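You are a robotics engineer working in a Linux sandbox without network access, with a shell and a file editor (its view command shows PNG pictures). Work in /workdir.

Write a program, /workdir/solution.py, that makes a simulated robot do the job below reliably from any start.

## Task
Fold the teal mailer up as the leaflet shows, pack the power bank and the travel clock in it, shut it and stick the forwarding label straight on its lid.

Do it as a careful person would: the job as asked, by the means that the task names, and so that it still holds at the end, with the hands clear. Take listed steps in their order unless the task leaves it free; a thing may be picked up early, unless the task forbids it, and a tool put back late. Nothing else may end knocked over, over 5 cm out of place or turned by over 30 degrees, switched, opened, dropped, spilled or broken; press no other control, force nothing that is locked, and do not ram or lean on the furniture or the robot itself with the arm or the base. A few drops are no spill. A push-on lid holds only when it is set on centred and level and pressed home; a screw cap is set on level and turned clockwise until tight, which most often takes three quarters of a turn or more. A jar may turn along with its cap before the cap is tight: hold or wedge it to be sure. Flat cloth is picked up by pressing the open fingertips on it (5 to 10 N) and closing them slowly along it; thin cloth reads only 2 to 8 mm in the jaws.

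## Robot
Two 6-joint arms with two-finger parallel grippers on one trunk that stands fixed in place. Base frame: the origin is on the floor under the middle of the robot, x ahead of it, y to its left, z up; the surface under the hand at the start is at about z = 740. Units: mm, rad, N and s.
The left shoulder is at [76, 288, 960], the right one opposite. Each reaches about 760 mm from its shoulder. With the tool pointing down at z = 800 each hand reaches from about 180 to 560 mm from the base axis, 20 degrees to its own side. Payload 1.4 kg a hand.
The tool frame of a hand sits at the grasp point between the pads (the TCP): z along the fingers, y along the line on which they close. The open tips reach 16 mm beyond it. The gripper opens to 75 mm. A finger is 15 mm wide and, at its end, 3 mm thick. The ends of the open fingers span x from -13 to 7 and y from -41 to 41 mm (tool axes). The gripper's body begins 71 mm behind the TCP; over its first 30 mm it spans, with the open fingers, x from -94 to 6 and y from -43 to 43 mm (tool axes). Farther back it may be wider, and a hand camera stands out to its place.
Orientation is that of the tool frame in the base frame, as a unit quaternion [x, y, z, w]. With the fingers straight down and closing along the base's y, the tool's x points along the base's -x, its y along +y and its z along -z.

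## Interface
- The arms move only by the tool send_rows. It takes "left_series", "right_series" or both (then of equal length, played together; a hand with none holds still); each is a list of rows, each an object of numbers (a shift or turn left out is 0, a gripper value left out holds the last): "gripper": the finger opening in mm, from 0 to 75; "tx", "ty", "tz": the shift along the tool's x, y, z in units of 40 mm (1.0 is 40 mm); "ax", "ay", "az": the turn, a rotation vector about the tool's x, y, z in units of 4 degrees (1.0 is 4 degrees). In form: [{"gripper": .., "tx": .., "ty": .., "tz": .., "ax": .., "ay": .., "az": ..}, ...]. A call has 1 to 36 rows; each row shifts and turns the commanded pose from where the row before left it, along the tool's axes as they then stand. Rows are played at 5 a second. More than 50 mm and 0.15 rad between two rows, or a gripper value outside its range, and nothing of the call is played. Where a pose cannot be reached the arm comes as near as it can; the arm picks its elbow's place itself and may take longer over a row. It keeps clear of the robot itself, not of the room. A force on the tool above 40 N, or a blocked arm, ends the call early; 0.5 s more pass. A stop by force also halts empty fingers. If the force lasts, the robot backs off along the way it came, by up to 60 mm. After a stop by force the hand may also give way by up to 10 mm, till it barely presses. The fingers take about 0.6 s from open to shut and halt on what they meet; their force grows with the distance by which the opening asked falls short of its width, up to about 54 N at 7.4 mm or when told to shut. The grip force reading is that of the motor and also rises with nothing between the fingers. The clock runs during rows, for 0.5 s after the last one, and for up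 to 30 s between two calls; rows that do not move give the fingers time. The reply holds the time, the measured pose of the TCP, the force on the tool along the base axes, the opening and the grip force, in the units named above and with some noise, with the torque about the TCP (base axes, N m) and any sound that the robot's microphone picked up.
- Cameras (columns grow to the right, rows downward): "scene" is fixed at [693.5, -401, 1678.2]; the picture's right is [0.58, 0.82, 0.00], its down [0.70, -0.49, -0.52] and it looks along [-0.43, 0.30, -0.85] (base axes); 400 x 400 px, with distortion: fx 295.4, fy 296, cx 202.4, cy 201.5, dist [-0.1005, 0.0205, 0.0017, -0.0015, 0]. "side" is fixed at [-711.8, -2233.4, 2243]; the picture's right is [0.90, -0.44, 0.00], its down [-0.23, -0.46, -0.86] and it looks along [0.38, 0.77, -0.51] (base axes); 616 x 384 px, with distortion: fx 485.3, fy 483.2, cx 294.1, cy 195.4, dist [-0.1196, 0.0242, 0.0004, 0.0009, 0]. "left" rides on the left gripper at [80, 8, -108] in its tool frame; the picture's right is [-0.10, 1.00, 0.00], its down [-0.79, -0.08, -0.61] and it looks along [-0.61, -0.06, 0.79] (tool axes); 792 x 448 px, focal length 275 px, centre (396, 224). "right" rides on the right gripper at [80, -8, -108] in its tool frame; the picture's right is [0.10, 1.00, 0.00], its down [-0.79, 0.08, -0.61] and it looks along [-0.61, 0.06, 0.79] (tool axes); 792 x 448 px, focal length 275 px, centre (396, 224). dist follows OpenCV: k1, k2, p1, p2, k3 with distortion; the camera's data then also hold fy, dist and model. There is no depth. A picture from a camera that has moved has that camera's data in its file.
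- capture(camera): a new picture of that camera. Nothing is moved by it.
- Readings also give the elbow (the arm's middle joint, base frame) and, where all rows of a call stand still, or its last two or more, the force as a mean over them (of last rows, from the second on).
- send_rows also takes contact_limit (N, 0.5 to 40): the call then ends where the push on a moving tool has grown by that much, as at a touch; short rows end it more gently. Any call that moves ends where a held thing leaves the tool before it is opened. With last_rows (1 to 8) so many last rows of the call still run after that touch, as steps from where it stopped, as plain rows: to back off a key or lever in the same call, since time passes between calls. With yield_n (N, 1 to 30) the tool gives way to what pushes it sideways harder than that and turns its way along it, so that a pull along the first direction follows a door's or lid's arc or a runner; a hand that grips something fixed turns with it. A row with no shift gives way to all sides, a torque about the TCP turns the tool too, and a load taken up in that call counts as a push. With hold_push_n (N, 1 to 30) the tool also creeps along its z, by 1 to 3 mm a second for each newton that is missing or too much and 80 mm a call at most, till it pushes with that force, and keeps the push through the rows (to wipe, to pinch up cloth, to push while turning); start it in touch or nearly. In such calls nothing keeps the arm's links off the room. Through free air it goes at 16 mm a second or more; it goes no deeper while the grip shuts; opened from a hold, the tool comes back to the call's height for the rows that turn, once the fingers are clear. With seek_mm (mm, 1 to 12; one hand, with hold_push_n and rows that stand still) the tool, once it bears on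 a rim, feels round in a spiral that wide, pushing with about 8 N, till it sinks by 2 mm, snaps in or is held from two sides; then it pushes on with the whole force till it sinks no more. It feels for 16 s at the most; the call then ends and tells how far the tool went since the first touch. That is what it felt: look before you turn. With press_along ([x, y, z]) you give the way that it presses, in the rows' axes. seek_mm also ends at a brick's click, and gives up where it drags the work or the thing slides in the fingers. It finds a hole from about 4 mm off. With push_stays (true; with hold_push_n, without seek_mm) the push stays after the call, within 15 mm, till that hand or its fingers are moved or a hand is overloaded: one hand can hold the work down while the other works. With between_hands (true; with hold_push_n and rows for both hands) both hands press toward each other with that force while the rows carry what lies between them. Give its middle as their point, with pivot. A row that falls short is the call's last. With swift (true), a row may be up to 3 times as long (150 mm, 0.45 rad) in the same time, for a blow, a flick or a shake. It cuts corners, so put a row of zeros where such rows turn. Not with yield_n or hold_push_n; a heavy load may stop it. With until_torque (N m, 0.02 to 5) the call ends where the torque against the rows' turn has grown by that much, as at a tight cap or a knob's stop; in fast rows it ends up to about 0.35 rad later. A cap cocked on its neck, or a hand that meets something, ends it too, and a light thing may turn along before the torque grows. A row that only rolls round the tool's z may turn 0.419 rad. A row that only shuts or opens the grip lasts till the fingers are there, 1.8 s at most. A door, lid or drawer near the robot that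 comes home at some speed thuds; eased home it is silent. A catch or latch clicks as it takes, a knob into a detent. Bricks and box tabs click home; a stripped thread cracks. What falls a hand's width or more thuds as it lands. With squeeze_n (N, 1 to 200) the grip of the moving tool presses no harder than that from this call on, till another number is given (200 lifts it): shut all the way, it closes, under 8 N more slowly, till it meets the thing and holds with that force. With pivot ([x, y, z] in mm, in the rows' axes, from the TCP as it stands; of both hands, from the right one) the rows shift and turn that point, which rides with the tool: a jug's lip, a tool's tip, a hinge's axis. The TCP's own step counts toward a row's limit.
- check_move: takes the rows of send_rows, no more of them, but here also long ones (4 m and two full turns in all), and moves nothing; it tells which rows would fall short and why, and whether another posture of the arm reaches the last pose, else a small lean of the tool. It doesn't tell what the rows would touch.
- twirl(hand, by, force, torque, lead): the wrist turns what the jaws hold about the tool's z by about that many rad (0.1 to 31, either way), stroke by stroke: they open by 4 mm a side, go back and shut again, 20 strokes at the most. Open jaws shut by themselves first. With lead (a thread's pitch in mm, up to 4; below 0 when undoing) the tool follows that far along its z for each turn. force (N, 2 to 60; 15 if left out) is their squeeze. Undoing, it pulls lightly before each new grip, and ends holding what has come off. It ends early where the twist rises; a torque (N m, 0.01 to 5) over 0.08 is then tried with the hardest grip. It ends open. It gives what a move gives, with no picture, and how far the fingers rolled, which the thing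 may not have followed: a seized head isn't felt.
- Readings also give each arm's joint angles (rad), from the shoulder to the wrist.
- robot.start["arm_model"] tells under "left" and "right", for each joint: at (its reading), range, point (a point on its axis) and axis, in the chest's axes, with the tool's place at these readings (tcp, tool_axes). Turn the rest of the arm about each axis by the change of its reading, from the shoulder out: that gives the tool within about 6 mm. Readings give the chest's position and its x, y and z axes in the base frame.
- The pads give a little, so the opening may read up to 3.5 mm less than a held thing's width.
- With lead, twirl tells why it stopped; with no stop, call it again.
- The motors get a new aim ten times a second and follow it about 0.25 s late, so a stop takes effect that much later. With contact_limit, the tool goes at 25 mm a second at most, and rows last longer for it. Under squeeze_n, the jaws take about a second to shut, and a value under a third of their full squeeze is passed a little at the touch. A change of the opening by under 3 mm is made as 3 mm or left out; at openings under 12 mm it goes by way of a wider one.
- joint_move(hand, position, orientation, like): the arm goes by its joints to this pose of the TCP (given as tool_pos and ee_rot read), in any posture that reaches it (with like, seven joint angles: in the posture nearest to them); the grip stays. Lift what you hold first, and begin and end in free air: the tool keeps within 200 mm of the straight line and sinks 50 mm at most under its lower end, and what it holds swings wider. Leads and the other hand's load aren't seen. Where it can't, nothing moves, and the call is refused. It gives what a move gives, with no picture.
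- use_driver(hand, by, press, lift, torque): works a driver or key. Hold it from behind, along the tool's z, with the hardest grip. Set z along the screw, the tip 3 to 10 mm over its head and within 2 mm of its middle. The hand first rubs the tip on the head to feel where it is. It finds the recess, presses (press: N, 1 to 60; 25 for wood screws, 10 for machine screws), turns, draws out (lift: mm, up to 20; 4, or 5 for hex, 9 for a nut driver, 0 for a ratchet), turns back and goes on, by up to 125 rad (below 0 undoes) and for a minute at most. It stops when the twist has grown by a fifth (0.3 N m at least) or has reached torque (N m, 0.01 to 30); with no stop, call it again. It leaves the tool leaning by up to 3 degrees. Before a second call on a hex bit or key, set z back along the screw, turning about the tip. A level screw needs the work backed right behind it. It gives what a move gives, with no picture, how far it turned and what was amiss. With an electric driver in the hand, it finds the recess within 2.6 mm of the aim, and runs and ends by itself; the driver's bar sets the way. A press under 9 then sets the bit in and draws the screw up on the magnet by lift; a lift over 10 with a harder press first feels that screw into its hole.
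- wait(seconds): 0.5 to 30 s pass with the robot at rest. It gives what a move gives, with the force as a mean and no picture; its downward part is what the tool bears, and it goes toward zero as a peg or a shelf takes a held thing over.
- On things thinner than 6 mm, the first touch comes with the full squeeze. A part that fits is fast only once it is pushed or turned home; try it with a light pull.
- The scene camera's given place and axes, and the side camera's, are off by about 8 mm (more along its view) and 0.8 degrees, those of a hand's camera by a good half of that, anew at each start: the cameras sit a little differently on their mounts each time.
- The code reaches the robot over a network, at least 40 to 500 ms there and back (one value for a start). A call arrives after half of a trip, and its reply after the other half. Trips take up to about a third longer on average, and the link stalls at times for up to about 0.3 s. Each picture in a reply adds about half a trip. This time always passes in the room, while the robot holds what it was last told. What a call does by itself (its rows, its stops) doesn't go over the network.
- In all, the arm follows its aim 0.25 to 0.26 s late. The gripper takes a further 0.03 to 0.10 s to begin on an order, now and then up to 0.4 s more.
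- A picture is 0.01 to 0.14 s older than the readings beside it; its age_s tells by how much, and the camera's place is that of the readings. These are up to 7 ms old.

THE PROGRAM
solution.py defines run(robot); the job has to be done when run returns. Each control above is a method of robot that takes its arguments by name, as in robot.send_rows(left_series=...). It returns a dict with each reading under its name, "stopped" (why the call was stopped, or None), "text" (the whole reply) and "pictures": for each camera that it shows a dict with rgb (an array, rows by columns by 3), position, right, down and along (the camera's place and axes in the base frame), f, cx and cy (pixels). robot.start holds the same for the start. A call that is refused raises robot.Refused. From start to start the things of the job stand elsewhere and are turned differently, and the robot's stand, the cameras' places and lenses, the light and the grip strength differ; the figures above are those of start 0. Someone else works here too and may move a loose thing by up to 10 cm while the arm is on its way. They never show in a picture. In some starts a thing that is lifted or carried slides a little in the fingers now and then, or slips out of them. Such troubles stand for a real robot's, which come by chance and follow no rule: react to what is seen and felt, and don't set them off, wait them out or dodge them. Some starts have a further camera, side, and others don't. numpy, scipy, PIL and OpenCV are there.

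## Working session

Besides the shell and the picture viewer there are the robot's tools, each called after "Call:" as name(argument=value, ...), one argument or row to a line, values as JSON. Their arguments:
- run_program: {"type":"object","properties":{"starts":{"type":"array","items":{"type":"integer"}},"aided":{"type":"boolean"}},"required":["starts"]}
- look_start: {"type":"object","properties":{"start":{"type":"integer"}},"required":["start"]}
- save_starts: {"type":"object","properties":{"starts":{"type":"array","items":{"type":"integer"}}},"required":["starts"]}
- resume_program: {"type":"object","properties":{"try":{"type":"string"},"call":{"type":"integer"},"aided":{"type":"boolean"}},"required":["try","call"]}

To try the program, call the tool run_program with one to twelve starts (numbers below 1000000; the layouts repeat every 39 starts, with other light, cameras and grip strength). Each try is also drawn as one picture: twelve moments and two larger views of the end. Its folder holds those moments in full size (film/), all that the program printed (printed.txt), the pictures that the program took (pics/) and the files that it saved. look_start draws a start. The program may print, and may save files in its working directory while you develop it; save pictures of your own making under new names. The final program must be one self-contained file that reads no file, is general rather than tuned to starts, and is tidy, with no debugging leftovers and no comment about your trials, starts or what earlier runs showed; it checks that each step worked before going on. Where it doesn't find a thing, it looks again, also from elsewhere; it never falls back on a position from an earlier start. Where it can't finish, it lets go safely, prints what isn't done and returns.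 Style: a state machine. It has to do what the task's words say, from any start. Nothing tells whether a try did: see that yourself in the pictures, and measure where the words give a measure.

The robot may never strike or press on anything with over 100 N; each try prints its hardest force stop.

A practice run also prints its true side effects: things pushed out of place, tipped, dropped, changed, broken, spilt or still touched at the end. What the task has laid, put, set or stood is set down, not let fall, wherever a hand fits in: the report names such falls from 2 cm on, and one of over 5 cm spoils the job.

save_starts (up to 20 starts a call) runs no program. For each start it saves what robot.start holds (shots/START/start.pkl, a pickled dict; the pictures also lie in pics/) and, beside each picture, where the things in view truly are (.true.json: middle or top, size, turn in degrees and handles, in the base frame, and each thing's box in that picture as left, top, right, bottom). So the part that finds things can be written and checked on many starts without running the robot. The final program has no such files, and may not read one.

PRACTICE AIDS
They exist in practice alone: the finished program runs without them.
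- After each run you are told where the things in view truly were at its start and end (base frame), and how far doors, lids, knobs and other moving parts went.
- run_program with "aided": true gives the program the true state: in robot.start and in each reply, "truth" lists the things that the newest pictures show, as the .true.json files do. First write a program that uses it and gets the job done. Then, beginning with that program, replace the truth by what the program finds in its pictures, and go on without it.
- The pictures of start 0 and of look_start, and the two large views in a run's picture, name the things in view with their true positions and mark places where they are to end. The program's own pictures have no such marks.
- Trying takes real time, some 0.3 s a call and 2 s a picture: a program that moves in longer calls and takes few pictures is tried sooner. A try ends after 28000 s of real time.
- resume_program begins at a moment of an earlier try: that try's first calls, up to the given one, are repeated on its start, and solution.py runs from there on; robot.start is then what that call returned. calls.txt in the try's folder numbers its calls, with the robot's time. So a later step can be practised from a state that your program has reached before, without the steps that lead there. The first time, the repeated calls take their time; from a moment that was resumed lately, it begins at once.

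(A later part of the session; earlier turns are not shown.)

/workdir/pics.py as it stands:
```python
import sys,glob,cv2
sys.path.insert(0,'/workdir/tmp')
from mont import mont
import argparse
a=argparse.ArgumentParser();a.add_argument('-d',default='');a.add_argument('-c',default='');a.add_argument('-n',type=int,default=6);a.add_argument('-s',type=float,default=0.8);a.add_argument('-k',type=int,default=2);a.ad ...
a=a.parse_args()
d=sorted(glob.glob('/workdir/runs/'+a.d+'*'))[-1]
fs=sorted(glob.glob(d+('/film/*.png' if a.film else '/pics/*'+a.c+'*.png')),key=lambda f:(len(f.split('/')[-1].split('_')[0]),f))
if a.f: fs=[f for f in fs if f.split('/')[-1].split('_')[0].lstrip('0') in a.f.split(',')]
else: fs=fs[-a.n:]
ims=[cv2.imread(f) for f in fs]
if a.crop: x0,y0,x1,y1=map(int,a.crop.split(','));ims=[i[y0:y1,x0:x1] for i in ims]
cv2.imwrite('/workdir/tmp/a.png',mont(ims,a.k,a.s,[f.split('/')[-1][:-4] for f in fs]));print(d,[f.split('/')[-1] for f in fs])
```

View /workdir/tmp/a.png

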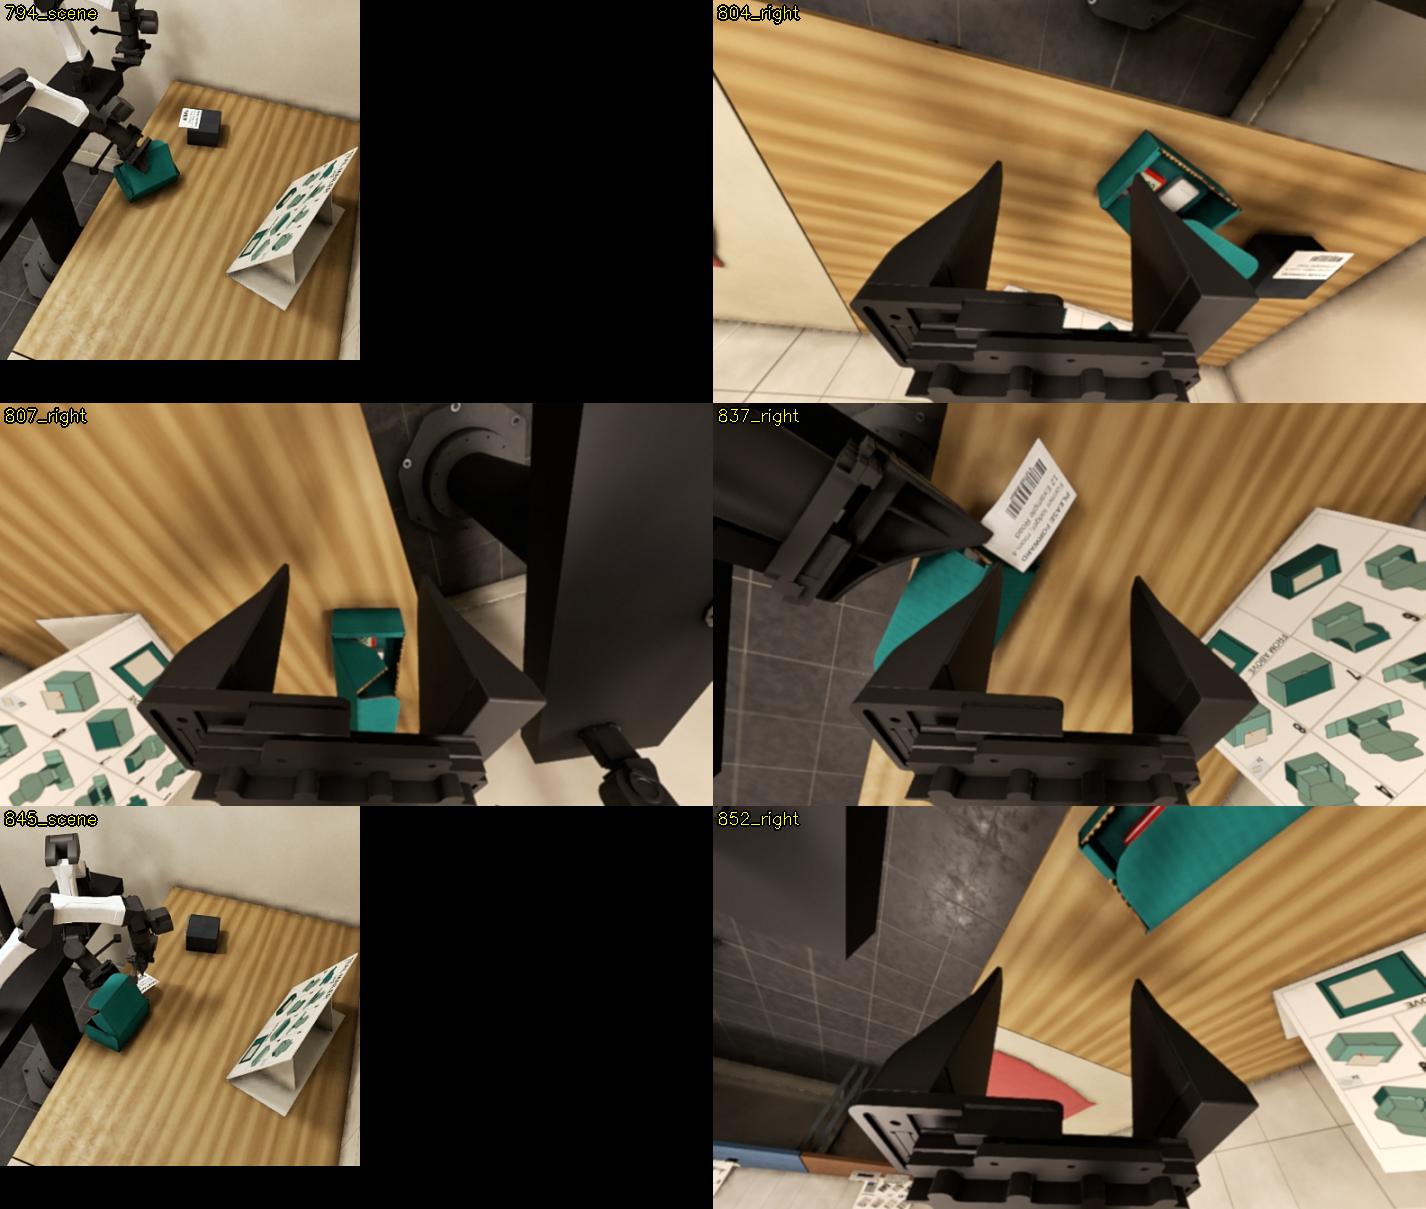

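```bash
cd /workdir; for d in runs/125_start*; do [ -d $d ] || continue; echo $d; awk '/== SHUT/{f=1} /== PEEL/{f=0} f' $d/dev.txt | grep -E "stroke|spy (over|shut|swing|lower|press)" | sed -E 's/ b=9[01]//; s/ f=9[01]//; s/wL=.*//' | cut -c1-170; done
```

```text
runs/125_start45
621  stroke r side=-1 lean=30 along=-25 m=10
637   spy over o[-3.8 -6.  13.1] [ 22.   39.5 151.6] w 58.6 F [-6.1  5.4  3. ] [441.0, 2.0, 741.0] -130.0 0 tuck=95 
643   spy shut o[-5.2  8.4  5.6] [ 22.1  32.2 139.3] w 49.1 F [ 5.1 -6.1  3.6] [441.0, 2.0, 741.0] -130.0 0 lid=9 tuck=113 
653   spy swing o[ -3.7 -20.5   0.2] [ 19.9  -8.6 104.6] w 49.4 F [-3.3  3.5  3.1] [442.0, 5.0, 741.0] -130.0 0 lid=41 tuck=124 
663   spy lower o[  2.2 -14.2  -5.2] [ 20.1 -24.1  79.1] w 49.4 F [-4.2 -0.9  2.6] [440.0, 6.0, 741.0] -130.0 0 lid=64 tuck=121 
674   spy press o[-16.9   3.5  13.7] [ 22.1 -37.1  56.5] w 72.5 F [ 0.7 -1.5  3.6] [447.0, 9.0, 741.0] -130.0 0 f=89 lid=92 tuck=88 
runs/125_start61
670  stroke r side=-1 lean=30 along=0 m=14
688   spy over o[-4.  -6.4  6.1] [ -7.5  23.  150.9] w 58.0 F [ 2.8 -1.3  0.6] [437.0, -6.0, 741.0] -131.0 0 lid=8 tuck=95 
693   spy shut o[ 5.4 -2.1  4.4] [ -5.   22.4 135.3] w 49.3 F [-5.9  2.1  3.3] [433.0, -3.0, 741.0] -132.0 0 lid=9 tuck=119 
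699   spy swing o[  5.8 -11.5  -5.3] [ -3.6  -8.7 106.5] w 49.3 F [ 0.6 -0.1  4.8] [433.0, -3.0, 741.0] -132.0 0 lid=38 tuck=125 
703   spy lower o[  7.6 -13.6  -8.5] [ -4.4 -19.7  80.4] w 49.3 F [ 0.  -0.8  5.5] [433.0, -3.0, 741.0] -132.0 0 lid=61 tuck=126 
715   spy press o[-9.4  1.4 13.3] [ -4.2 -36.7  56.1] w 72.0 F [ 2.  -2.2  5.1] [439.0, -1.0, 741.0] -132.0 0 f=89 lid=92 tuck=88 
runs/125_start63
806  stroke r side=-1 lean=30 along=-25 m=13
821   spy over o[-2.2 -4.8 12.6] [ 21.5  35.6 150.4] w 60.1 F [-0.7 -1.2  3.9] [416.0, 2.0, 741.0] -130.0 0 lid=7 tuck=96 
826   spy shut o[-0.5  1.   4.6] [ 20.4  31.6 138.6] w 49.0 F [ 5.  -6.2  3.5] [416.0, 3.0, 741.0] -130.0 0 lid=9 tuck=117 
832   spy swing o[-8.  -6.9  2.1] [ 23.3 -10.6 103.6] w 49.0 F [-2.7  1.2  3.3] [416.0, 3.0, 741.0] -130.0 0 lid=46 tuck=120 
838   spy lower o[ -1.5 -19.7  -1.2] [ 20.4 -20.2  79.5] w 49.0 F [-5.5  1.3 -0.2] [420.0, 2.0, 741.0] -131.0 0 lid=66 tuck=115 
849   spy press o[-14.8  -0.9  10. ] [ 23.9 -37.1  57.1] w 72.4 F [ 5.1 -0.5  4.4] [412.0, 6.0, 741.0] -134.0 0 f=89 lid=92 tuck=88 
runs/125_start66
700  stroke r side=-1 lean=30 along=-25 m=9
718   spy over o[-9.2 -4.5 18.6] [ 23.3  40.2 150.7] w 58.5 F [0.8 1.9 0.4] [431.0, 29.0, 741.0] -125.0 0 tuck=97 
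725   spy shut o[-7.3  0.2  4.5] [ 20.4  32.2 136.1] w 48.2 F [ 1.3 -0.3  6. ] [429.0, 33.0, 741.0] -126.0 0 lid=6 tuck=121 
732   spy swing o[-4.4 -8.7  5.1] [ 21.3  -8.7 105.1] w 48.2 F [-3.5  1.   3.3] [429.0, 33.0, 741.0] -126.0 0 lid=42 tuck=123 
737   spy lower o[ -3.2 -10.4  -2.5] [ 21.4 -20.5  80.4] w 48.2 F [ 0.6 -1.8  5. ] [429.0, 33.0, 741.0] -126.0 0 lid=62 tuck=122 
751   spy press o[-16.2  -1.   12.2] [ 25.1 -38.8  56.7] w 72.5 F [4.7 0.1 1.3] [428.0, 32.0, 741.0] -126.0 0 f=89 lid=92 tuck=88 
runs/125_start67
674  stroke r side=-1 lean=30 along=-25 m=10
691   spy over o[-11.2  -2.2  14. ] [ 20.6  36.7 152.1] w 60.2 F [-1.6  2.5  1.2] [434.0, 21.0, 741.0] -125.0 0 tuck=94 
697   spy shut o[-6.2  0.9  7.3] [ 20.6  31.3 136.1] w 49.0 F [ 4.1 -3.6  1.8] [429.0, 25.0, 741.0] -125.0 0 lid=6 tuck=122 
707   spy swing o[ -1.4 -22.    0.1] [ 19.7  -6.8 101.8] w 49.0 F [-4.7  3.   2.8] [415.0, 45.0, 741.0] -129.0 0 lid=10 tuck=126 
717   spy lower o[  3.8  -9.3 -19.6] [ 19.  -16.3  87.9] w 49.6 F [ 2.7 -5.2 14. ] [411.0, 45.0, 744.0] -130.0 3 lid=33 tuck=122 
runs/125_start68
726  stroke r side=-1 lean=30 along=-25 m=17
744   spy over o[-7.  -6.6 15.4] [ 23.5  28.9 144.9] w 58.1 F [-2.7  2.9  2.4] [440.0, 2.0, 741.0] -131.0 0 lid=9 tuck=99 
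749   spy shut o[-2.6 -1.4  4.9] [ 19.9  26.7 138.5] w 48.1 F [ 3.8 -2.8  4.9] [440.0, 3.0, 741.0] -131.0 0 lid=11 tuck=114 
753   spy swing o[-2.7 -6.7  6.2] [ 21.8  -9.5 103. ] w 48.1 F [-4.9 -0.2  1.8] [440.0, 3.0, 741.0] -131.0 0 lid=45 tuck=121 
759   spy lower o[-3.6 -9.5  0.3] [ 21.7 -21.6  78. ] w 48.1 F [ 0.8 -2.   5.8] [440.0, 3.0, 741.0] -131.0 0 lid=66 tuck=119 
769   spy press o[-6.7 -6.1 10.5] [ 22.5 -37.9  55. ] w 72.5 F [0.9 1.1 3.4] [439.0, 4.0, 741.0] -132.0 0 f=89 lid=91 tuck=88 
runs/125_start70
605  stroke r side=-1 lean=30 along=-25 m=15
622   spy over o[-3.8 -1.2  9.1] [ 22.8  32.4 151.2] w 57.6 F [ 1.4 -2.5 -0.1] [435.0, 1.0, 741.0] -131.0 0 lid=7 tuck=93 
629   spy shut o[-9.   5.1  0.7] [ 22.3  31.8 141.9] w 49.3 F [ 3.2 -2.1  2.7] [435.0, 1.0, 741.0] -131.0 0 lid=7 tuck=110 
637   spy swing o[ -1.4 -12.7   5.2] [ 19.9  -7.3 104.2] w 49.3 F [-4.5  1.6  1. ] [435.0, 1.0, 741.0] -131.0 0 lid=42 tuck=123 
645   spy lower o[  4.6 -17.   -5. ] [ 20.8 -21.9  79.7] w 49.3 F [-1.4  1.4  4.2] [434.0, 0.0, 741.0] -131.0 0 lid=64 tuck=119 
659   spy press o[-15.9   3.6  12.4] [ 20.  -39.9  57.6] w 71.4 F [ 0.7 -1.   3. ] [434.0, 1.0, 741.0] -131.0 0 f=89 lid=92 tuck=88 
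runs/125_start73
578  stroke r side=-1 lean=30 along=-25 m=19
595   spy over o[ -6.8 -10.3  13.8] [ 22.2  29.6 147. ] w 58.0 F [-4.1  3.5  2.9] [437.0, 6.0, 741.0] -129.0 0 lid=11 tuck=99 
602   spy shut o[-7.6  2.   1.6] [ 21.6  27.8 140. ] w 49.3 F [ 4.1 -2.7  2.1] [436.0, 7.0, 741.0] -130.0 0 lid=10 tuck=112 
609   spy swing o[ -9.7 -15.    3.3] [ 20.8  -9.1 104.4] w 49.7 F [0.5 2.1 1.3] [436.0, 8.0, 741.0] -130.0 0 lid=41 tuck=124 
613   spy lower o[ -7.8 -18.9  -0.5] [ 20.6 -19.1  80.7] w 49.7 F [0.8 0.5 4. ] [436.0, 8.0, 741.0] -130.0 0 lid=61 tuck=124 
624   spy press o[-13.2  -3.8   9.3] [ 23.2 -36.5  56.9] w 72.0 F [3.7 1.  2.3] [432.0, 12.0, 741.0] -132.0 0 f=89 lid=91 tuck=88 
runs/125_start74
673  stroke r side=-1 lean=30 along=-25 m=11
692   spy over o[-6.5 -6.  16.5] [ 22.9  39.3 149.9] w 60.1 F [-3.6  3.3  1.7] [436.0, 6.0, 741.0] -130.0 0 tuck=96 
698   spy shut o[-4.5  5.   5.9] [ 20.3  32.5 139.7] w 49.1 F [ 0.6 -2.7  1.3] [435.0, 8.0, 741.0] -131.0 0 lid=8 tuck=114 
706   spy swing o[ -0.8 -10.   -1. ] [ 21.   -8.9 102.9] w 49.3 F [-3.5  0.9  5.4] [435.0, 8.0, 741.0] -131.0 0 lid=45 tuck=122 
710   spy lower o[ -0.4 -14.8  -3.1] [ 21.3 -18.8  80.1] w 49.3 F [-0.7  1.5  4.1] [435.0, 8.0, 741.0] -131.0 0 lid=64 tuck=122 
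721   spy press o[-17.4   0.4  13.4] [ 23.5 -38.2  56.9] w 72.6 F [ 3.6 -1.5  2.5] [431.0, 10.0, 741.0] -132.0 0 f=89 lid=92 tuck=88 
runs/125_start75
641  stroke r side=-1 lean=30 along=-25 m=16
654   spy over o[-4.2  0.3 11.8] [ 22.   37.  147.9] w 60.2 F [ 1.4 -1.3  2.3] [421.0, -6.0, 741.0] -126.0 0 lid=6 tuck=97 
658   spy shut o[-4.3  3.6  3.4] [ 21.3  31.6 140.8] w 47.6 F [ 3.6 -1.3  4.6] [421.0, -5.0, 741.0] -126.0 0 lid=8 tuck=113 
662   spy swing o[-8.6  4.1  4.5] [ 23.8 -11.  102.7] w 47.6 F [-3.1 -0.5  3.8] [421.0, -5.0, 741.0] -126.0 0 f=89 lid=47 tuck=119 
669   spy lower o[ -6.7 -12.3   0.5] [ 20.4 -17.   80.1] w 47.6 F [-3.5  0.9  2. ] [426.0, -6.0, 741.0] -127.0 0 f=89 lid=66 tuck=117 
681   spy press o[-18.5  -3.3  11.5] [ 25.2 -34.3  55.9] w 72.1 F [ 0.6 -0.1  4.2] [422.0, -1.0, 741.0] -128.0 0 f=89 lid=92 tuck=88 
runs/125_start76
604  stroke r side=-1 lean=30 along=-25 m=15
618   spy over o[-5.  -3.2 16.9] [ 22.9  31.  147.5] w 60.1 F [1.4 0.7 3.7] [433.0, 19.0, 741.0] -126.0 0 lid=10 tuck=95 
625   spy shut o[-5.2  4.8  6.5] [ 21.5  26.8 138.6] w 49.1 F [ 1.2 -2.3 -0.6] [432.0, 20.0, 741.0] -127.0 0 lid=12 tuck=112 
629   spy swing o[-6.7  6.2  6.6] [ 22.3 -11.6 101.9] w 49.5 F [-4.9  0.7  2.4] [432.0, 20.0, 741.0] -127.0 0 lid=49 tuck=115 
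636   spy lower o[ 0.8 -6.2  0.6] [ 20.3 -20.2  80. ] w 49.5 F [-5.1  0.4  0.8] [438.0, 18.0, 741.0] -127.0 0 lid=66 tuck=109 
650   spy press o[-16.2   2.3  14.7] [ 23.6 -37.9  55. ] w 72.5 F [ 4.8 -0.7  2.4] [434.0, 19.0, 741.0] -128.0 0 f=89 lid=92 tuck=88 
runs/125_start78
642  stroke r side=-1 lean=30 along=0 m=13
660   spy over o[-9.5 -3.4 10.8] [ -2.7  28.9 150.6] w 58.0 F [0.8 1.  1.1] [439.0, 6.0, 741.0] -128.0 0 lid=8 tuck=96 
667   spy shut o[-4.9  4.1  7.8] [ -6.1  27.7 135.4] w 49.6 F [-7.3  3.3  1.9] [438.0, 9.0, 741.0] -128.0 0 lid=8 tuck=121 
677   spy swing o[ -3.8 -15.5  -8.2] [ -3.9 -10.6 104.1] w 49.2 F [2.4 0.7 8. ] [437.0, 9.0, 741.0] -128.0 0 lid=40 tuck=124 
685   spy lower o[ -3.6 -10.1   0.2] [ -3.7 -21.   78.6] w 49.2 F [-0.  -1.4  5.2] [438.0, 9.0, 741.0] -128.0 0 lid=64 tuck=124 
697   spy press o[-16.3   6.8  13.1] [ -1.3 -35.6  57.6] w 71.6 F [ 4.5 -1.9  1.9] [438.0, 10.0, 741.0] -128.0 0 f=89 lid=92 tuck=88 
```

```bash
cd /workdir; cat src/sight.py; grep -n "def \|^class \|^[A-Z_, ]* = " src/model.py
```

```text
# ---------------------------------------------------------------- finding things

def cover(shots, shape, guesses):
    """The place (x, y, yaw) at which the mailer best covers the card in some pictures, sought from guesses."""
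    outlines = [apply(panel, np.c_[outline, np.zeros(len(outline))])
                for panel, outline in zip(BLANK.frames(shape), BLANK.outlines)]
    corners, ends = np.concatenate(outlines), np.cumsum([len(outline) for outline in outlines])[:-1]
    evidence = []
    for shot in shots:
        colours = Colours(shot.image[::4, ::4])
        pixels = 4 * np.moveaxis(np.indices(colours.card.shape)[::-1], 0, -1)
        plain = ~colours.dark & ~shot.hidden(600 * shot.lens.rays(pixels))
        evidence.append(np.where(colours.card, 1.0, -1.0 * plain))

    def misfit(place):
        world, total = apply(box_at(place), corners), 0.0
        for shot, signs in zip(shots, evidence):
            mask = np.zeros(signs.shape, np.uint8)
            for polygon in np.split(np.clip(4 * shot.pixels(world), -2e4, 2e4).astype(np.int32), ends):
                cv2.fillPoly(mask, [polygon], 1, shift=4)
            total -= signs[mask > 0].sum()
        return total
    simplex = np.r_[np.zeros((1, 3)), np.diag([30, 30, 12])]
    fits = [minimize(misfit, guess, method='Nelder-Mead', options=dict(initial_simplex=guess + simplex, maxfev=70))
            for guess in sorted(guesses, key=misfit)[:5]]
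    return min(fits, key=lambda fit: fit.fun).x


class Thing:
    """A flat thing with rounded corners, known by its colour and size. Its pose is that of its underside."""
    WAYS = np.array(arc(0, 0, 1, 0, 345, 24))

    def __init__(self, name, size, colour, rounding):
        self.name, self.half, self.colour, self.pose = name, np.array(size) / 2, colour, None
        outline, bevel = np.sign(self.WAYS + 1e-9) * (self.half[:2] - rounding) + rounding * self.WAYS, rounding / 2
        self.rings = np.array([vectors(*(outline - inset * self.WAYS).T, z)
                               for inset, z in ((bevel, size[2]), (0, size[2] - bevel), (0, bevel))])

    @property
    def block(self):
        return Block(self.pose @ frame(None, self.half * UP), self.half)

    def points_in(self, tool):
        """Points of its outline in a tool's frame."""
        return apply(inverse(tool) @ self.pose, self.rings[::2, ::2].reshape(-1, 3))

    def put(self, pose):
        """Give it a new pose, turned by half a turn if that is nearer to the last one."""
        self.pose = pose @ frame(rot_z(180 * (self.pose is not None and self.pose[:3, 0] @ pose[:3, 0] < 0)))

    def cells_inside(self, shot, box, shape):
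        """The cells of the mailer's floor over which a picture shows its colour."""
        cells = np.array(list(itertools.product(range(-72, 73, 4), range(-48, 49, 4), [2 * self.half[2]])))
        seen = apply(inverse(shot.camera) @ box, cells)
        plain = BLANK.cast(BLANK.frames(shape), (inverse(box) @ shot.camera)[:3, 3], cells).min(0) > 1
        own = getattr(Colours(sample(shot.image, shot.lens.project(seen)[None])), self.colour)[0]
        return cells[plain & own & shot.lens.shows(seen) & ~shot.hidden(seen)]

    def stays(self, shot, least=0):
        """Whether a picture shows its colour all round the inside of its top's outline, at so many points at least."""
        ring = self.WAYS / np.abs(self.WAYS).max(1, keepdims=True) * (self.half[:2] - 5)
        seen = apply(inverse(shot.camera) @ self.pose, vectors(*ring.T, 2 * self.half[2]))
        own = getattr(Colours(sample(shot.image, shot.lens.project(seen)[None])), self.colour)[0]
        plain = shot.lens.shows(seen) & ~shot.hidden(seen)
        return plain.sum() >= least and (plain & ~own).sum() <= 0.3 * plain.sum()

    def find(self, shot, z, around, hinge=None):
        """Seek it at a height, with some kind of colour around it. Gives its doubt (mm) and pose for each match.

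        If it sags from a hinge, the pose is the one that it would have if it did not.
        """
        colours, matches = Colours(shot.image), []
        own = getattr(colours, self.colour)
        near = cv2.dilate(own.astype(np.uint8), np.ones((15, 15))) > 0
        mask = cv2.morphologyEx((own | colours.white & near).astype(np.uint8), cv2.MORPH_CLOSE, np.ones((5, 5)))
        for contour in cv2.findContours(mask, cv2.RETR_EXTERNAL, cv2.CHAIN_APPROX_NONE)[0]:
            contour = contour[:, 0]
            middle, size, _ = cv2.minAreaRect(shot.on_level(contour, z + 2 * self.half[2])[:, :2].astype(np.float32))
            middle = np.array([*middle, z])
            if len(contour) < 40 or not 0.3 < np.prod(size) / np.prod(2 * self.half[:2]) < 3.5:
                continue
            extents = contour @ self.WAYS.T
            beyond = contour[extents.argmax(0)] + 4 * self.WAYS
            depth, steepness = apply(inverse(shot.camera), middle)[2], unit(shot.camera[:3, 3] - middle)[2]
            points = depth * shot.lens.rays(beyond)
            plain = shot.lens.shows(points, 1) & ~shot.hidden(points)
            columns, rows = beyond[plain].astype(int).T
            if steepness > 0.35 and plain.sum() >= 14 and getattr(colours, around)[rows, columns].mean() > 0.25:
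                scale = depth / shot.lens.focal[0]
                miss, pose = self.match(shot, middle, extents.max(0) + 0.5, plain, scale, hinge)
                if miss < 1.5 + 0.8 * scale:
                    matches.append(((miss + scale + 0.15 * (~plain).sum()) / steepness ** 2, pose))
        return matches

    def match(self, shot, middle, extents, plain, scale, hinge):
        """Fit its outline to a patch's extents. Its sides may or may not be part of the patch."""
        usual = np.zeros(0) if hinge is None else 0.25 * cross(UP, unit(middle - hinge))[:2]

        def pose(place):
            return frame(rot_z(place[2]), (place[0], place[1], middle[2]))

        def misses(place):
            sag = np.eye(4) if hinge is None else placed(rot_exp([*place[3:], 0]), hinge, hinge)
            reach = (shot.pixels(apply(sag @ pose(place), self.rings)) @ self.WAYS.T).max(1)
            top, whole = reach[:2].max(0), reach.max(0)
            return np.r_[scale * (np.clip(extents, top, whole) - extents + 0.1 * (whole - extents))[plain], 6 * (place[3:] - usual)]
        fit = min((least_squares(misses, (*middle[:2], yaw, *usual), loss='soft_l1', max_nfev=20) for yaw in (0, 60, 120)),
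                  key=lambda fit: fit.cost)
        return np.sqrt(np.mean(fit.fun ** 2)), pose(fit.x)


class Ground:
    """Where the table is bare. Its near and right edges are open; whatever else bounds it is tall, and leans back like the leaflet."""
    CELL, CORNER = 6.0, np.array([60.0, -780.0])

    def __init__(self, shots, panels, blocks):
        cells = np.moveaxis(np.indices((150, 260)), 0, -1) * self.CELL + self.CORNER
        points = vectors(cells[..., 0], cells[..., 1], TABLE_Z)
        bare = np.zeros(cells.shape[:2], bool)
        for shot in shots:
            seen = apply(inverse(shot.camera), points)
            bare |= shot.lens.shows(seen) & Colours(sample(shot.image, shot.lens.project(seen))).table & ~shot.hidden(seen)
        labels = ndimage.label(ndimage.binary_opening(bare, iterations=2))[0]
        bare = (labels > 0) & (np.bincount(labels[30:110, 55:205].ravel(), minlength=labels.max() + 1)[labels] > 100)
        covered = (BLANK.gaps(panels, points.reshape(-1, 3)).min(0) < 15).reshape(bare.shape)
        for block in blocks:
            covered |= block.gaps(points) < 45
        self.near = self.edge(cells[:, 58:202], bare[:, 58:202], covered[:, 58:202])
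        self.right = self.edge(*(np.swapaxes(part[55:105], 0, 1) for part in (cells[..., ::-1], bare, covered)))
        wall = max(np.percentile((bare * cells[..., 1])[55:105].max(1), 25) - 20, 500)
        unseen = (self.support(points) < np.where(cells[..., 1] > 450, 140, 40)) & (cells[..., 1] < wall)
        free = ndimage.binary_closing(bare | covered, iterations=3) | unseen
        self.room = self.CELL * ndimage.distance_transform_edt(ndimage.binary_fill_holes(free))

    @staticmethod
    def edge(cells, bare, covered):
        """Slope and intercept of the line at which the bare cells begin, from the columns in which nothing covers it."""
        first, columns = bare.argmax(0), np.arange(bare.shape[1])
        plain = bare.any(0) & ~covered[np.maximum(first - 3, 0), columns]
        if plain.sum() < 8:
            raise Setback('the edges of the table were not found')
        slope, intercept = siegelslopes(*cells[first, columns][plain].T)
        return slope, intercept

    def gaps(self, points):
        feet = points[..., :2] - 0.4 * np.clip(points[..., 2:] - TABLE_Z, 0, 250) * X[:2]
        cell = np.clip(np.round((feet - self.CORNER) / self.CELL), 0, np.subtract(self.room.shape, 1)).astype(int)
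        return self.room[cell[..., 0], cell[..., 1]] - self.CELL

    def support(self, points):
        """How far points are from the table's open edges."""
        x, y = points[..., 0], points[..., 1]
        return np.minimum(x - np.polyval(self.near, y), y - np.polyval(self.right, x))
8:FLOOR_X, FLOOR_Y = 88.2, 56.5
9:WALL = 63.0
10:EAR_X, WING_X = 85.0, 77.0
11:SIGN = {'R': 1, 'L': -1}
12:TOP_X, INNER_X, INNER_END = 151.2, 158.2, 217.0
13:LID_Y, TUCK_Y, TUCK_END, FRONT_END = 119.5, 229.0, 286.0, 117.3
16:def box_at(places):
22:def arc(x, y, radius, start, end, count):
26:def mirrored(half):
30:def blank_panels():
43:        def sided(points):
56:class Blank:
59:    def __init__(self):
78:    def anticlockwise(outline):
84:    def distance_map(outline):
90:    def to_chart(points):
93:    def panel_at(self, points):
98:    def sample_edges(self, spacing=4.0):
112:    def frames(self, shape):
120:    def changed(self, shape, **angles):
127:    def crease(self, name, shape):
133:    def gaps(self, frames, points):
140:    def cast(self, frames, eye, targets):
150:BLANK = Blank()
```

```bash
cd /workdir; for d in runs/125_start* ; do [ -d $d ] || continue; echo $d $(awk '/== SHUT/{f=1} /== PEEL/{f=0} f' $d/dev.txt | grep -E "spy (over|shut|swing)" | sed -E 's/.*(wL=.*)/\1/'); done; sed -n 28,54p src/model.py; for r in 121 123; do grep -H "XX" runs/${r}_start*/dev.txt | grep -E "shut:" | cut -c1-140; done; python3 pics.py -d 125_start67 -f 753,759,769,779 -k 4 -s 2.2 --crop 80,100,240,260
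```

```text
runs/125_start45 wL=90 wR=90 wL=90 wR=90 wL=90 wR=90
runs/125_start61 wL=92 wR=91 wL=92 wR=91 wL=92 wR=91
runs/125_start63 wL=90 wR=88 wL=90 wR=88 wL=90 wR=88
runs/125_start66 wL=92 wR=89 wL=92 wR=89 wL=92 wR=89
runs/125_start67 wL=90 wR=88 wL=90 wR=88 wL=90 wR=88
runs/125_start68 wL=90 wR=92 wL=90 wR=92 wL=90 wR=92
runs/125_start70 wL=91 wR=92 wL=91 wR=92 wL=91 wR=92
runs/125_start73 wL=92 wR=89 wL=92 wR=89 wL=92 wR=89
runs/125_start74 wL=90 wR=88 wL=90 wR=88 wL=90 wR=88
runs/125_start75 wL=88 wR=89 wL=88 wR=89 wL=88 wR=89
runs/125_start76 wL=89 wR=92 wL=89 wR=92 wL=89 wR=92
runs/125_start78 wL=92 wR=91 wL=92 wR=91 wL=92 wR=91


def blank_panels():
    """name: (parent, point on the crease, crease axis, outline)."""
    panels = {
        'floor': (None, (0, 0), (1, 0), mirrored([(FLOOR_X, -FLOOR_Y), (FLOOR_X, FLOOR_Y)])),
        'front': ('floor', (0, -FLOOR_Y), (-1, 0),
                  mirrored(arc(0, -FRONT_END, 10.5, 67, 0, 3) + [(EAR_X, -FRONT_END), (EAR_X, -FLOOR_Y)])),
        'back': ('floor', (0, FLOOR_Y), (1, 0), mirrored([(EAR_X, FLOOR_Y), (EAR_X, LID_Y)])),
        'lid': ('back', (0, LID_Y), (1, 0), mirrored([(WING_X, LID_Y), (WING_X, TUCK_Y)])),
        'tuck': ('lid', (0, TUCK_Y), (1, 0), mirrored([(72, TUCK_Y)] + arc(50, TUCK_END - 22, 22, 0, 90, 5))),
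    }
    ear = [(EAR_X, 59.5), (133, 59.5), (135.6, 62), (135.6, 100.3), (112, 113.9), (EAR_X, 116)]
    wing = [(WING_X, 122.5), (88, 124), (102, 132), (118.5, 149.5), (130, 168), (130, 203), (WING_X, 222)]
    for side, s in (('R', 1), ('L', -1)):
        def sided(points):
            return [(s * x, y) for x, y in points]
        for name, parent, crease, outline in (
                ('front_ear', 'front', EAR_X, [(x, -y) for x, y in ear]),
                ('back_ear', 'back', EAR_X, ear),
                ('wing', 'lid', WING_X, wing),
                ('outer', 'floor', FLOOR_X, [(FLOOR_X, -57), (TOP_X, -57), (TOP_X, 57), (FLOOR_X, 57)]),
                ('top', 'outer' + side, TOP_X, [(TOP_X, -53.2), (INNER_X, -53.2), (INNER_X, 53.2), (TOP_X, 53.2)]),
                ('inner', 'top' + side, INNER_X, [(INNER_X, -53.2), (INNER_END, -50), (INNER_END, 50), (INNER_X, 53.2)])):
            panels[name + side] = (parent, (s * crease, 0), (0, -s), sided(outline))
    return panels

/workdir/runs/125_start67 ['753_scene.png', '759_scene.png', '769_scene.png', '779_scene.png']
```

View /workdir/tmp/a.png

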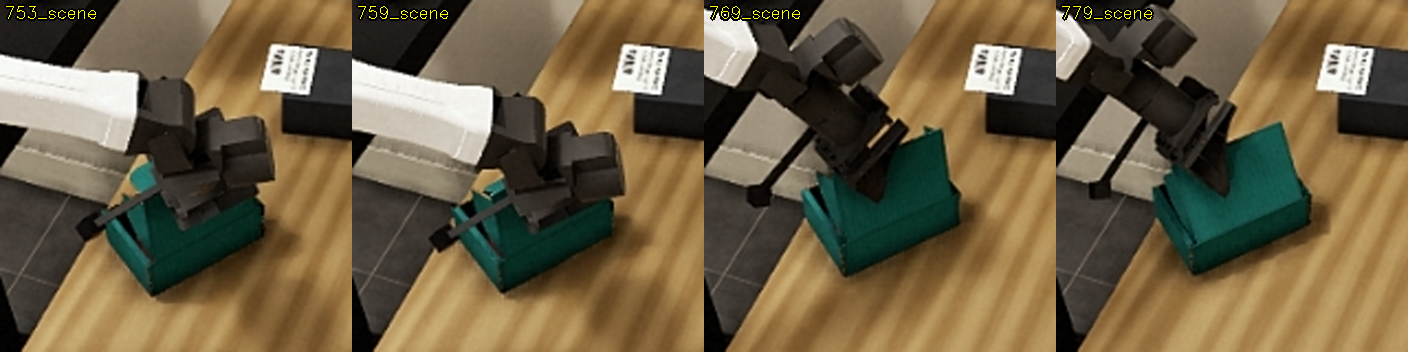

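```bash
cd /workdir; cat tmp/cmdq.py; grep -E "blocked|XX" runs/125_start*/dev.txt | grep -v "125_start67\|125_start76" | cut -c1-170; cat src/motion.py
```

```text
from lib import *
def trace(d,h):
    L=readlog(d); st=L[0][3]
    for p in st['pictures'].values(): p['rgb']=np.zeros((448,792,3),np.uint8)
    arm=Arm(h,st); C=arm.stated.copy()
    for n,name,kw,r,t in L[1:]:
        if 'clock' not in r or name=='capture': continue
        arm.read(r); Cs=[]
        for row in kw.get(h+'_series',[]):
            C=C@frame(rot_exp(np.radians(4*np.array([row['ax'],row['ay'],row['az']]))),40*np.array([row['tx'],row['ty'],row['tz']])); Cs.append(C)
        if Cs:
            Cs=np.array(Cs); qs=arm.chain.refine(Cs,arm.chain.guess(Cs)[0]); yield n,np.degrees(qs),Cs,np.degrees(arm.q),arm.stated,r
        if r.get('stopped') or name=='joint_move': C=arm.stated.copy()
if __name__=='__main__':
    d=glob.glob(f'/workdir/runs/{sys.argv[1]}*')[0]; a,b=map(int,sys.argv[2:4]); h=sys.argv[4]
    for n,qs,Cs,q,T,r in trace(d,h):
        if a<=n<=b: print(n,len(qs),'cmd',qs[-1],Cs[-1,:3,3],'is',q,T[:3,3],r[h+'_contact_force'],r[h+'_torque'])
runs/125_start61/dev.txt:24 XX no camera can get a view survey:2445 view:2091
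runs/125_start63/dev.txt:   !! 159 stopped in row 2 (right hand): the arm was blocked; the commanded pose is now the measured one
runs/125_start63/dev.txt:159 XX a move ended early: stopped in row 2 (right hand): the arm was blocked; the commanded pose is now the measured one fold_back:2572 swing:25
runs/125_start63/dev.txt:   !! 203 stopped in row 2 (right hand): the arm was blocked; the commanded pose is now the measured one
runs/125_start63/dev.txt:203 XX a move ended early: stopped in row 2 (right hand): the arm was blocked; the commanded pose is now the measured one fold_back:2572 swing:25
runs/125_start63/dev.txt:   !! 248 stopped in row 3 (right hand): the arm was blocked; the commanded pose is now the measured one
runs/125_start63/dev.txt:248 XX a move ended early: stopped in row 3 (right hand): the arm was blocked; the commanded pose is now the measured one fold_back:2572 swing:25
runs/125_start63/dev.txt:713 XX a move fell short bend_tuck:2793 short:2376 measure:2367 inspect:2159 view:2093 travel:2059 play:1136
runs/125_start63/dev.txt:715 XX a move ended early: stopped in row 1 (right hand): the force on the tool passed its limit at 40 N (the readings are from after the stop); 
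runs/125_start68/dev.txt:297 XX no camera can get a view fold_ears:2599 poke:2578 approach:2210 look:2142 <genexpr>:2142 gaze:2099 view:2091
runs/125_start78/dev.txt:727 XX the forwarding label was not found peel_label:2864 seek:2489


# ---------------------------------------------------------------- moving the arms

TIP_END = np.array([0.0, 0.0, 16.0])
WIDE = 75.0


class Arm:
    """One arm: its readings, the pose last commanded, and commands that make up for the joints' friction."""

    def __init__(self, hand, start):
        self.hand = hand
        chest = frame(orthonormal(np.array(start['chest axes']).T), start['chest position'])
        self.chain = Chain(start['arm_model'][hand], chest, SIDE[hand])
        self.model, self.lens = ArmModel(self.chain), Lens(start['pictures'][hand])
        self.read(start)
        self.resync()
        self.opening, self.astray = min(self.width, WIDE), False

    def read(self, reply):
        position, orientation, angles = (reply[f'{self.hand}_{name}'] for name in ('tool_pos', 'ee_rot', 'joint angles'))
        self.posture = dict(position=position, orientation=orientation, like=angles)
        self.stated = frame(Rotation.from_quat(orientation).as_matrix(), position)
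        self.q = self.chain.refine(self.stated, np.array(angles)[JOINTS])
        self.friction = self.model.friction(self.q)
        self.width = reply[self.hand + '_grip_width']
        self.force = np.array(reply[self.hand + '_contact_force'])

    def resync(self):
        self.command, self.q_command = self.stated.copy(), self.q.copy()

    @property
    def lean(self):
        """Which way each joint is being urged, from -1 to 1."""
        return np.clip((self.q_command - self.q) / self.friction, -1, 1)

    @property
    def tool(self):
        return self.model.links(self.q, self.lean)[0]

    @property
    def balls(self):
        """The arm where it is, and where the robot takes its command to put it."""
        return np.array([Bulk.centres(links, self.width)
                         for links in (self.model.links(self.q), self.chain.forward(self.q_command))])

    def joint_path(self, frames):
        path, margin = self.model.solve(frames)
        if margin.min() < -4:
            raise Setback(f'the {self.hand} arm cannot reach that far')
        return path

    def commands(self, path, forces=None, point=TIP_END):
        """Commands that lead each joint by its friction along a path, and bear with forces at a tool point."""
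        lead, last, out = self.lean * self.friction, self.q, []
        for q, friction in zip(path, self.model.friction(path)):
            lead = np.clip(lead + 12 * (q - last), -friction, friction)
            out.append(q + lead)
            last = q
        return np.array(out) + (0 if forces is None else self.model.strain(path, forces, point))

    def even(self, commands, openings):
        """Commands with their openings, and steps put in wherever one would be too long for a row."""
        commands = np.clip(commands, *(self.chain.limits + (0.004, -0.004)).T)
        openings = np.broadcast_to(self.opening if openings is None else openings, len(commands))
        joints = np.r_[[self.q_command], commands]
        frames, out = self.chain.forward(joints)[0], []
        for i, opening in enumerate(openings):
            distance, angle = apart(frames[i], frames[i + 1])
            count = int(np.ceil(max(distance / 44, angle / 7.6, 1e-6)))
            out += [(q, opening) for q in np.linspace(joints[i], joints[i + 1], count + 1)[1:]]
        return out

    def rows(self, steps):
        rows = []
        for q, opening in steps:
            T = self.chain.forward(q)[0]
            step = inverse(self.command) @ T
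            values = np.r_[step[:3, 3] / 40, np.degrees(rot_log(step[:3, :3])) / 4]
            rows.append(dict(zip(('tx', 'ty', 'tz', 'ax', 'ay', 'az'), map(float, values))))
            if opening != self.opening:
                rows[-1]['gripper'] = self.opening = float(np.clip(opening, 0, WIDE))
            self.command, self.q_command = T, q
        return rows


class Rig:
    """Both arms and the robot that plays their rows."""

    def __init__(self, robot):
        self.robot, self.clicks = robot, 0
        self.arms = {hand: Arm(hand, robot.start) for hand in HANDS}

    def take_in(self, reply):
        self.clicks += sum(line.count('click') for line in reply['text'].splitlines() if 'heard' in line)
        for arm in self.arms.values():
            arm.read(reply)

    def play(self, moves, rest=0, **options):
        """Play commands and openings, given per hand. It goes on after a mere slip in the fingers."""
        steps = {hand: self.arms[hand].even(*move) for hand, move in moves.items()}
        length = max(map(len, steps.values())) + rest
        steps = {hand: some + [some[-1]] * (length - len(some)) for hand, some in steps.items()}
        for first in range(0, length, 36):
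            series = {hand + '_series': self.arms[hand].rows(some[first:first + 36]) for hand, some in steps.items()}
            reply = self.robot.send_rows(**series, **options)
            self.take_in(reply)
            if reply['stopped']:
                left = {hand: ([arm.q_command], None) for hand, arm in self.arms.items()}
                for arm in self.arms.values():
                    arm.resync()
                    arm.astray = True
                slip = re.search(r'row (\d+).*left the tool', reply['text'])
                if not slip:
                    raise Setback(f"a move ended early: {reply['stopped']}")
                first = min(first + int(slip[1]), length - 1)
                left.update({hand: tuple(zip(*some[first:])) for hand, some in steps.items()})
                return self.play(left, **options)
            if 'short by' in reply['text']:
                for hand in steps:
                    self.stay(hand)
                if any(len(commands) > 1 for commands, _ in moves.values()):
                    raise Setback('a move fell short')

    def stay(self, hand):
        """Command an arm to where it is, so that its command is known again."""
        self.arms[hand].resync()
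        self.arms[hand].astray = False
        self.take_in(self.robot.joint_move(hand=hand, **self.arms[hand].posture))

    def along(self, hand, goals, openings=None, forces=None, point=TIP_END, step=15.0, angle=5.0):
        """Commands and openings for a path through goals; openings and forces are given at the goals."""
        arm = self.arms[hand]
        goals = np.reshape(goals, (-1, 4, 4))
        pieces = [densify(a, [b], step, angle, point) for a, b in zip([arm.tool, *goals], goals)]
        ends = np.cumsum([len(piece) for piece in pieces]) - 1
        rows = np.arange(ends[-1] + 1)
        if openings is not None:
            openings = np.interp(rows, ends, np.broadcast_to(openings, len(goals)))
        if forces is not None:
            forces = np.array([np.interp(rows, ends, part) for part in np.broadcast_to(forces, (len(goals), 3)).T]).T
        return arm.commands(arm.joint_path(np.concatenate(pieces)), forces, point), openings

    def move(self, hand, goals, openings=None, forces=None, point=TIP_END, step=15.0, angle=5.0, **options):
        self.play({hand: self.along(hand, goals, openings, forces, point, step, angle)}, **options)

    def grip(self, hand, opening, rest=2, **options):
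        """Work the fingers alone."""
        self.play({hand: ([self.arms[hand].q_command], opening)}, rest, **options)

    def pause(self, seconds):
        self.take_in(self.robot.wait(seconds=seconds))

    def settle(self, hand, goal, point=TIP_END, tolerance=1.2):
        """Work off what the soft joints leave between the tool and its goal."""
        arm = self.arms[hand]
        for _ in range(3):
            distance = apart(arm.tool, goal, point)[0]
            if distance < tolerance:
                break
            if distance > 16:
                raise Setback(f'something is in the way of the {hand} hand')
            error = arm.joint_path(goal) - arm.q
            urge, need = arm.q_command - arm.q, np.sign(error) * arm.friction
            slipping = np.sign(error) * (urge - need) > -0.3 * arm.friction
            urge = np.where(np.abs(error) > np.radians(0.08), np.where(slipping, urge, need) + error, urge)
            self.play({hand: ([arm.q + urge], None)}, rest=2)

    def shot(self, hand):
        picture = self.robot.capture(camera=hand)['pictures'][hand]
        image = cv2.GaussianBlur(np.ascontiguousarray(picture['rgb'][..., :3]), (0, 0), 0.7)
        return Shot(self.arms[hand], self.arms[hand].q, [arm.balls[0] for arm in self.arms.values()], image)
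```

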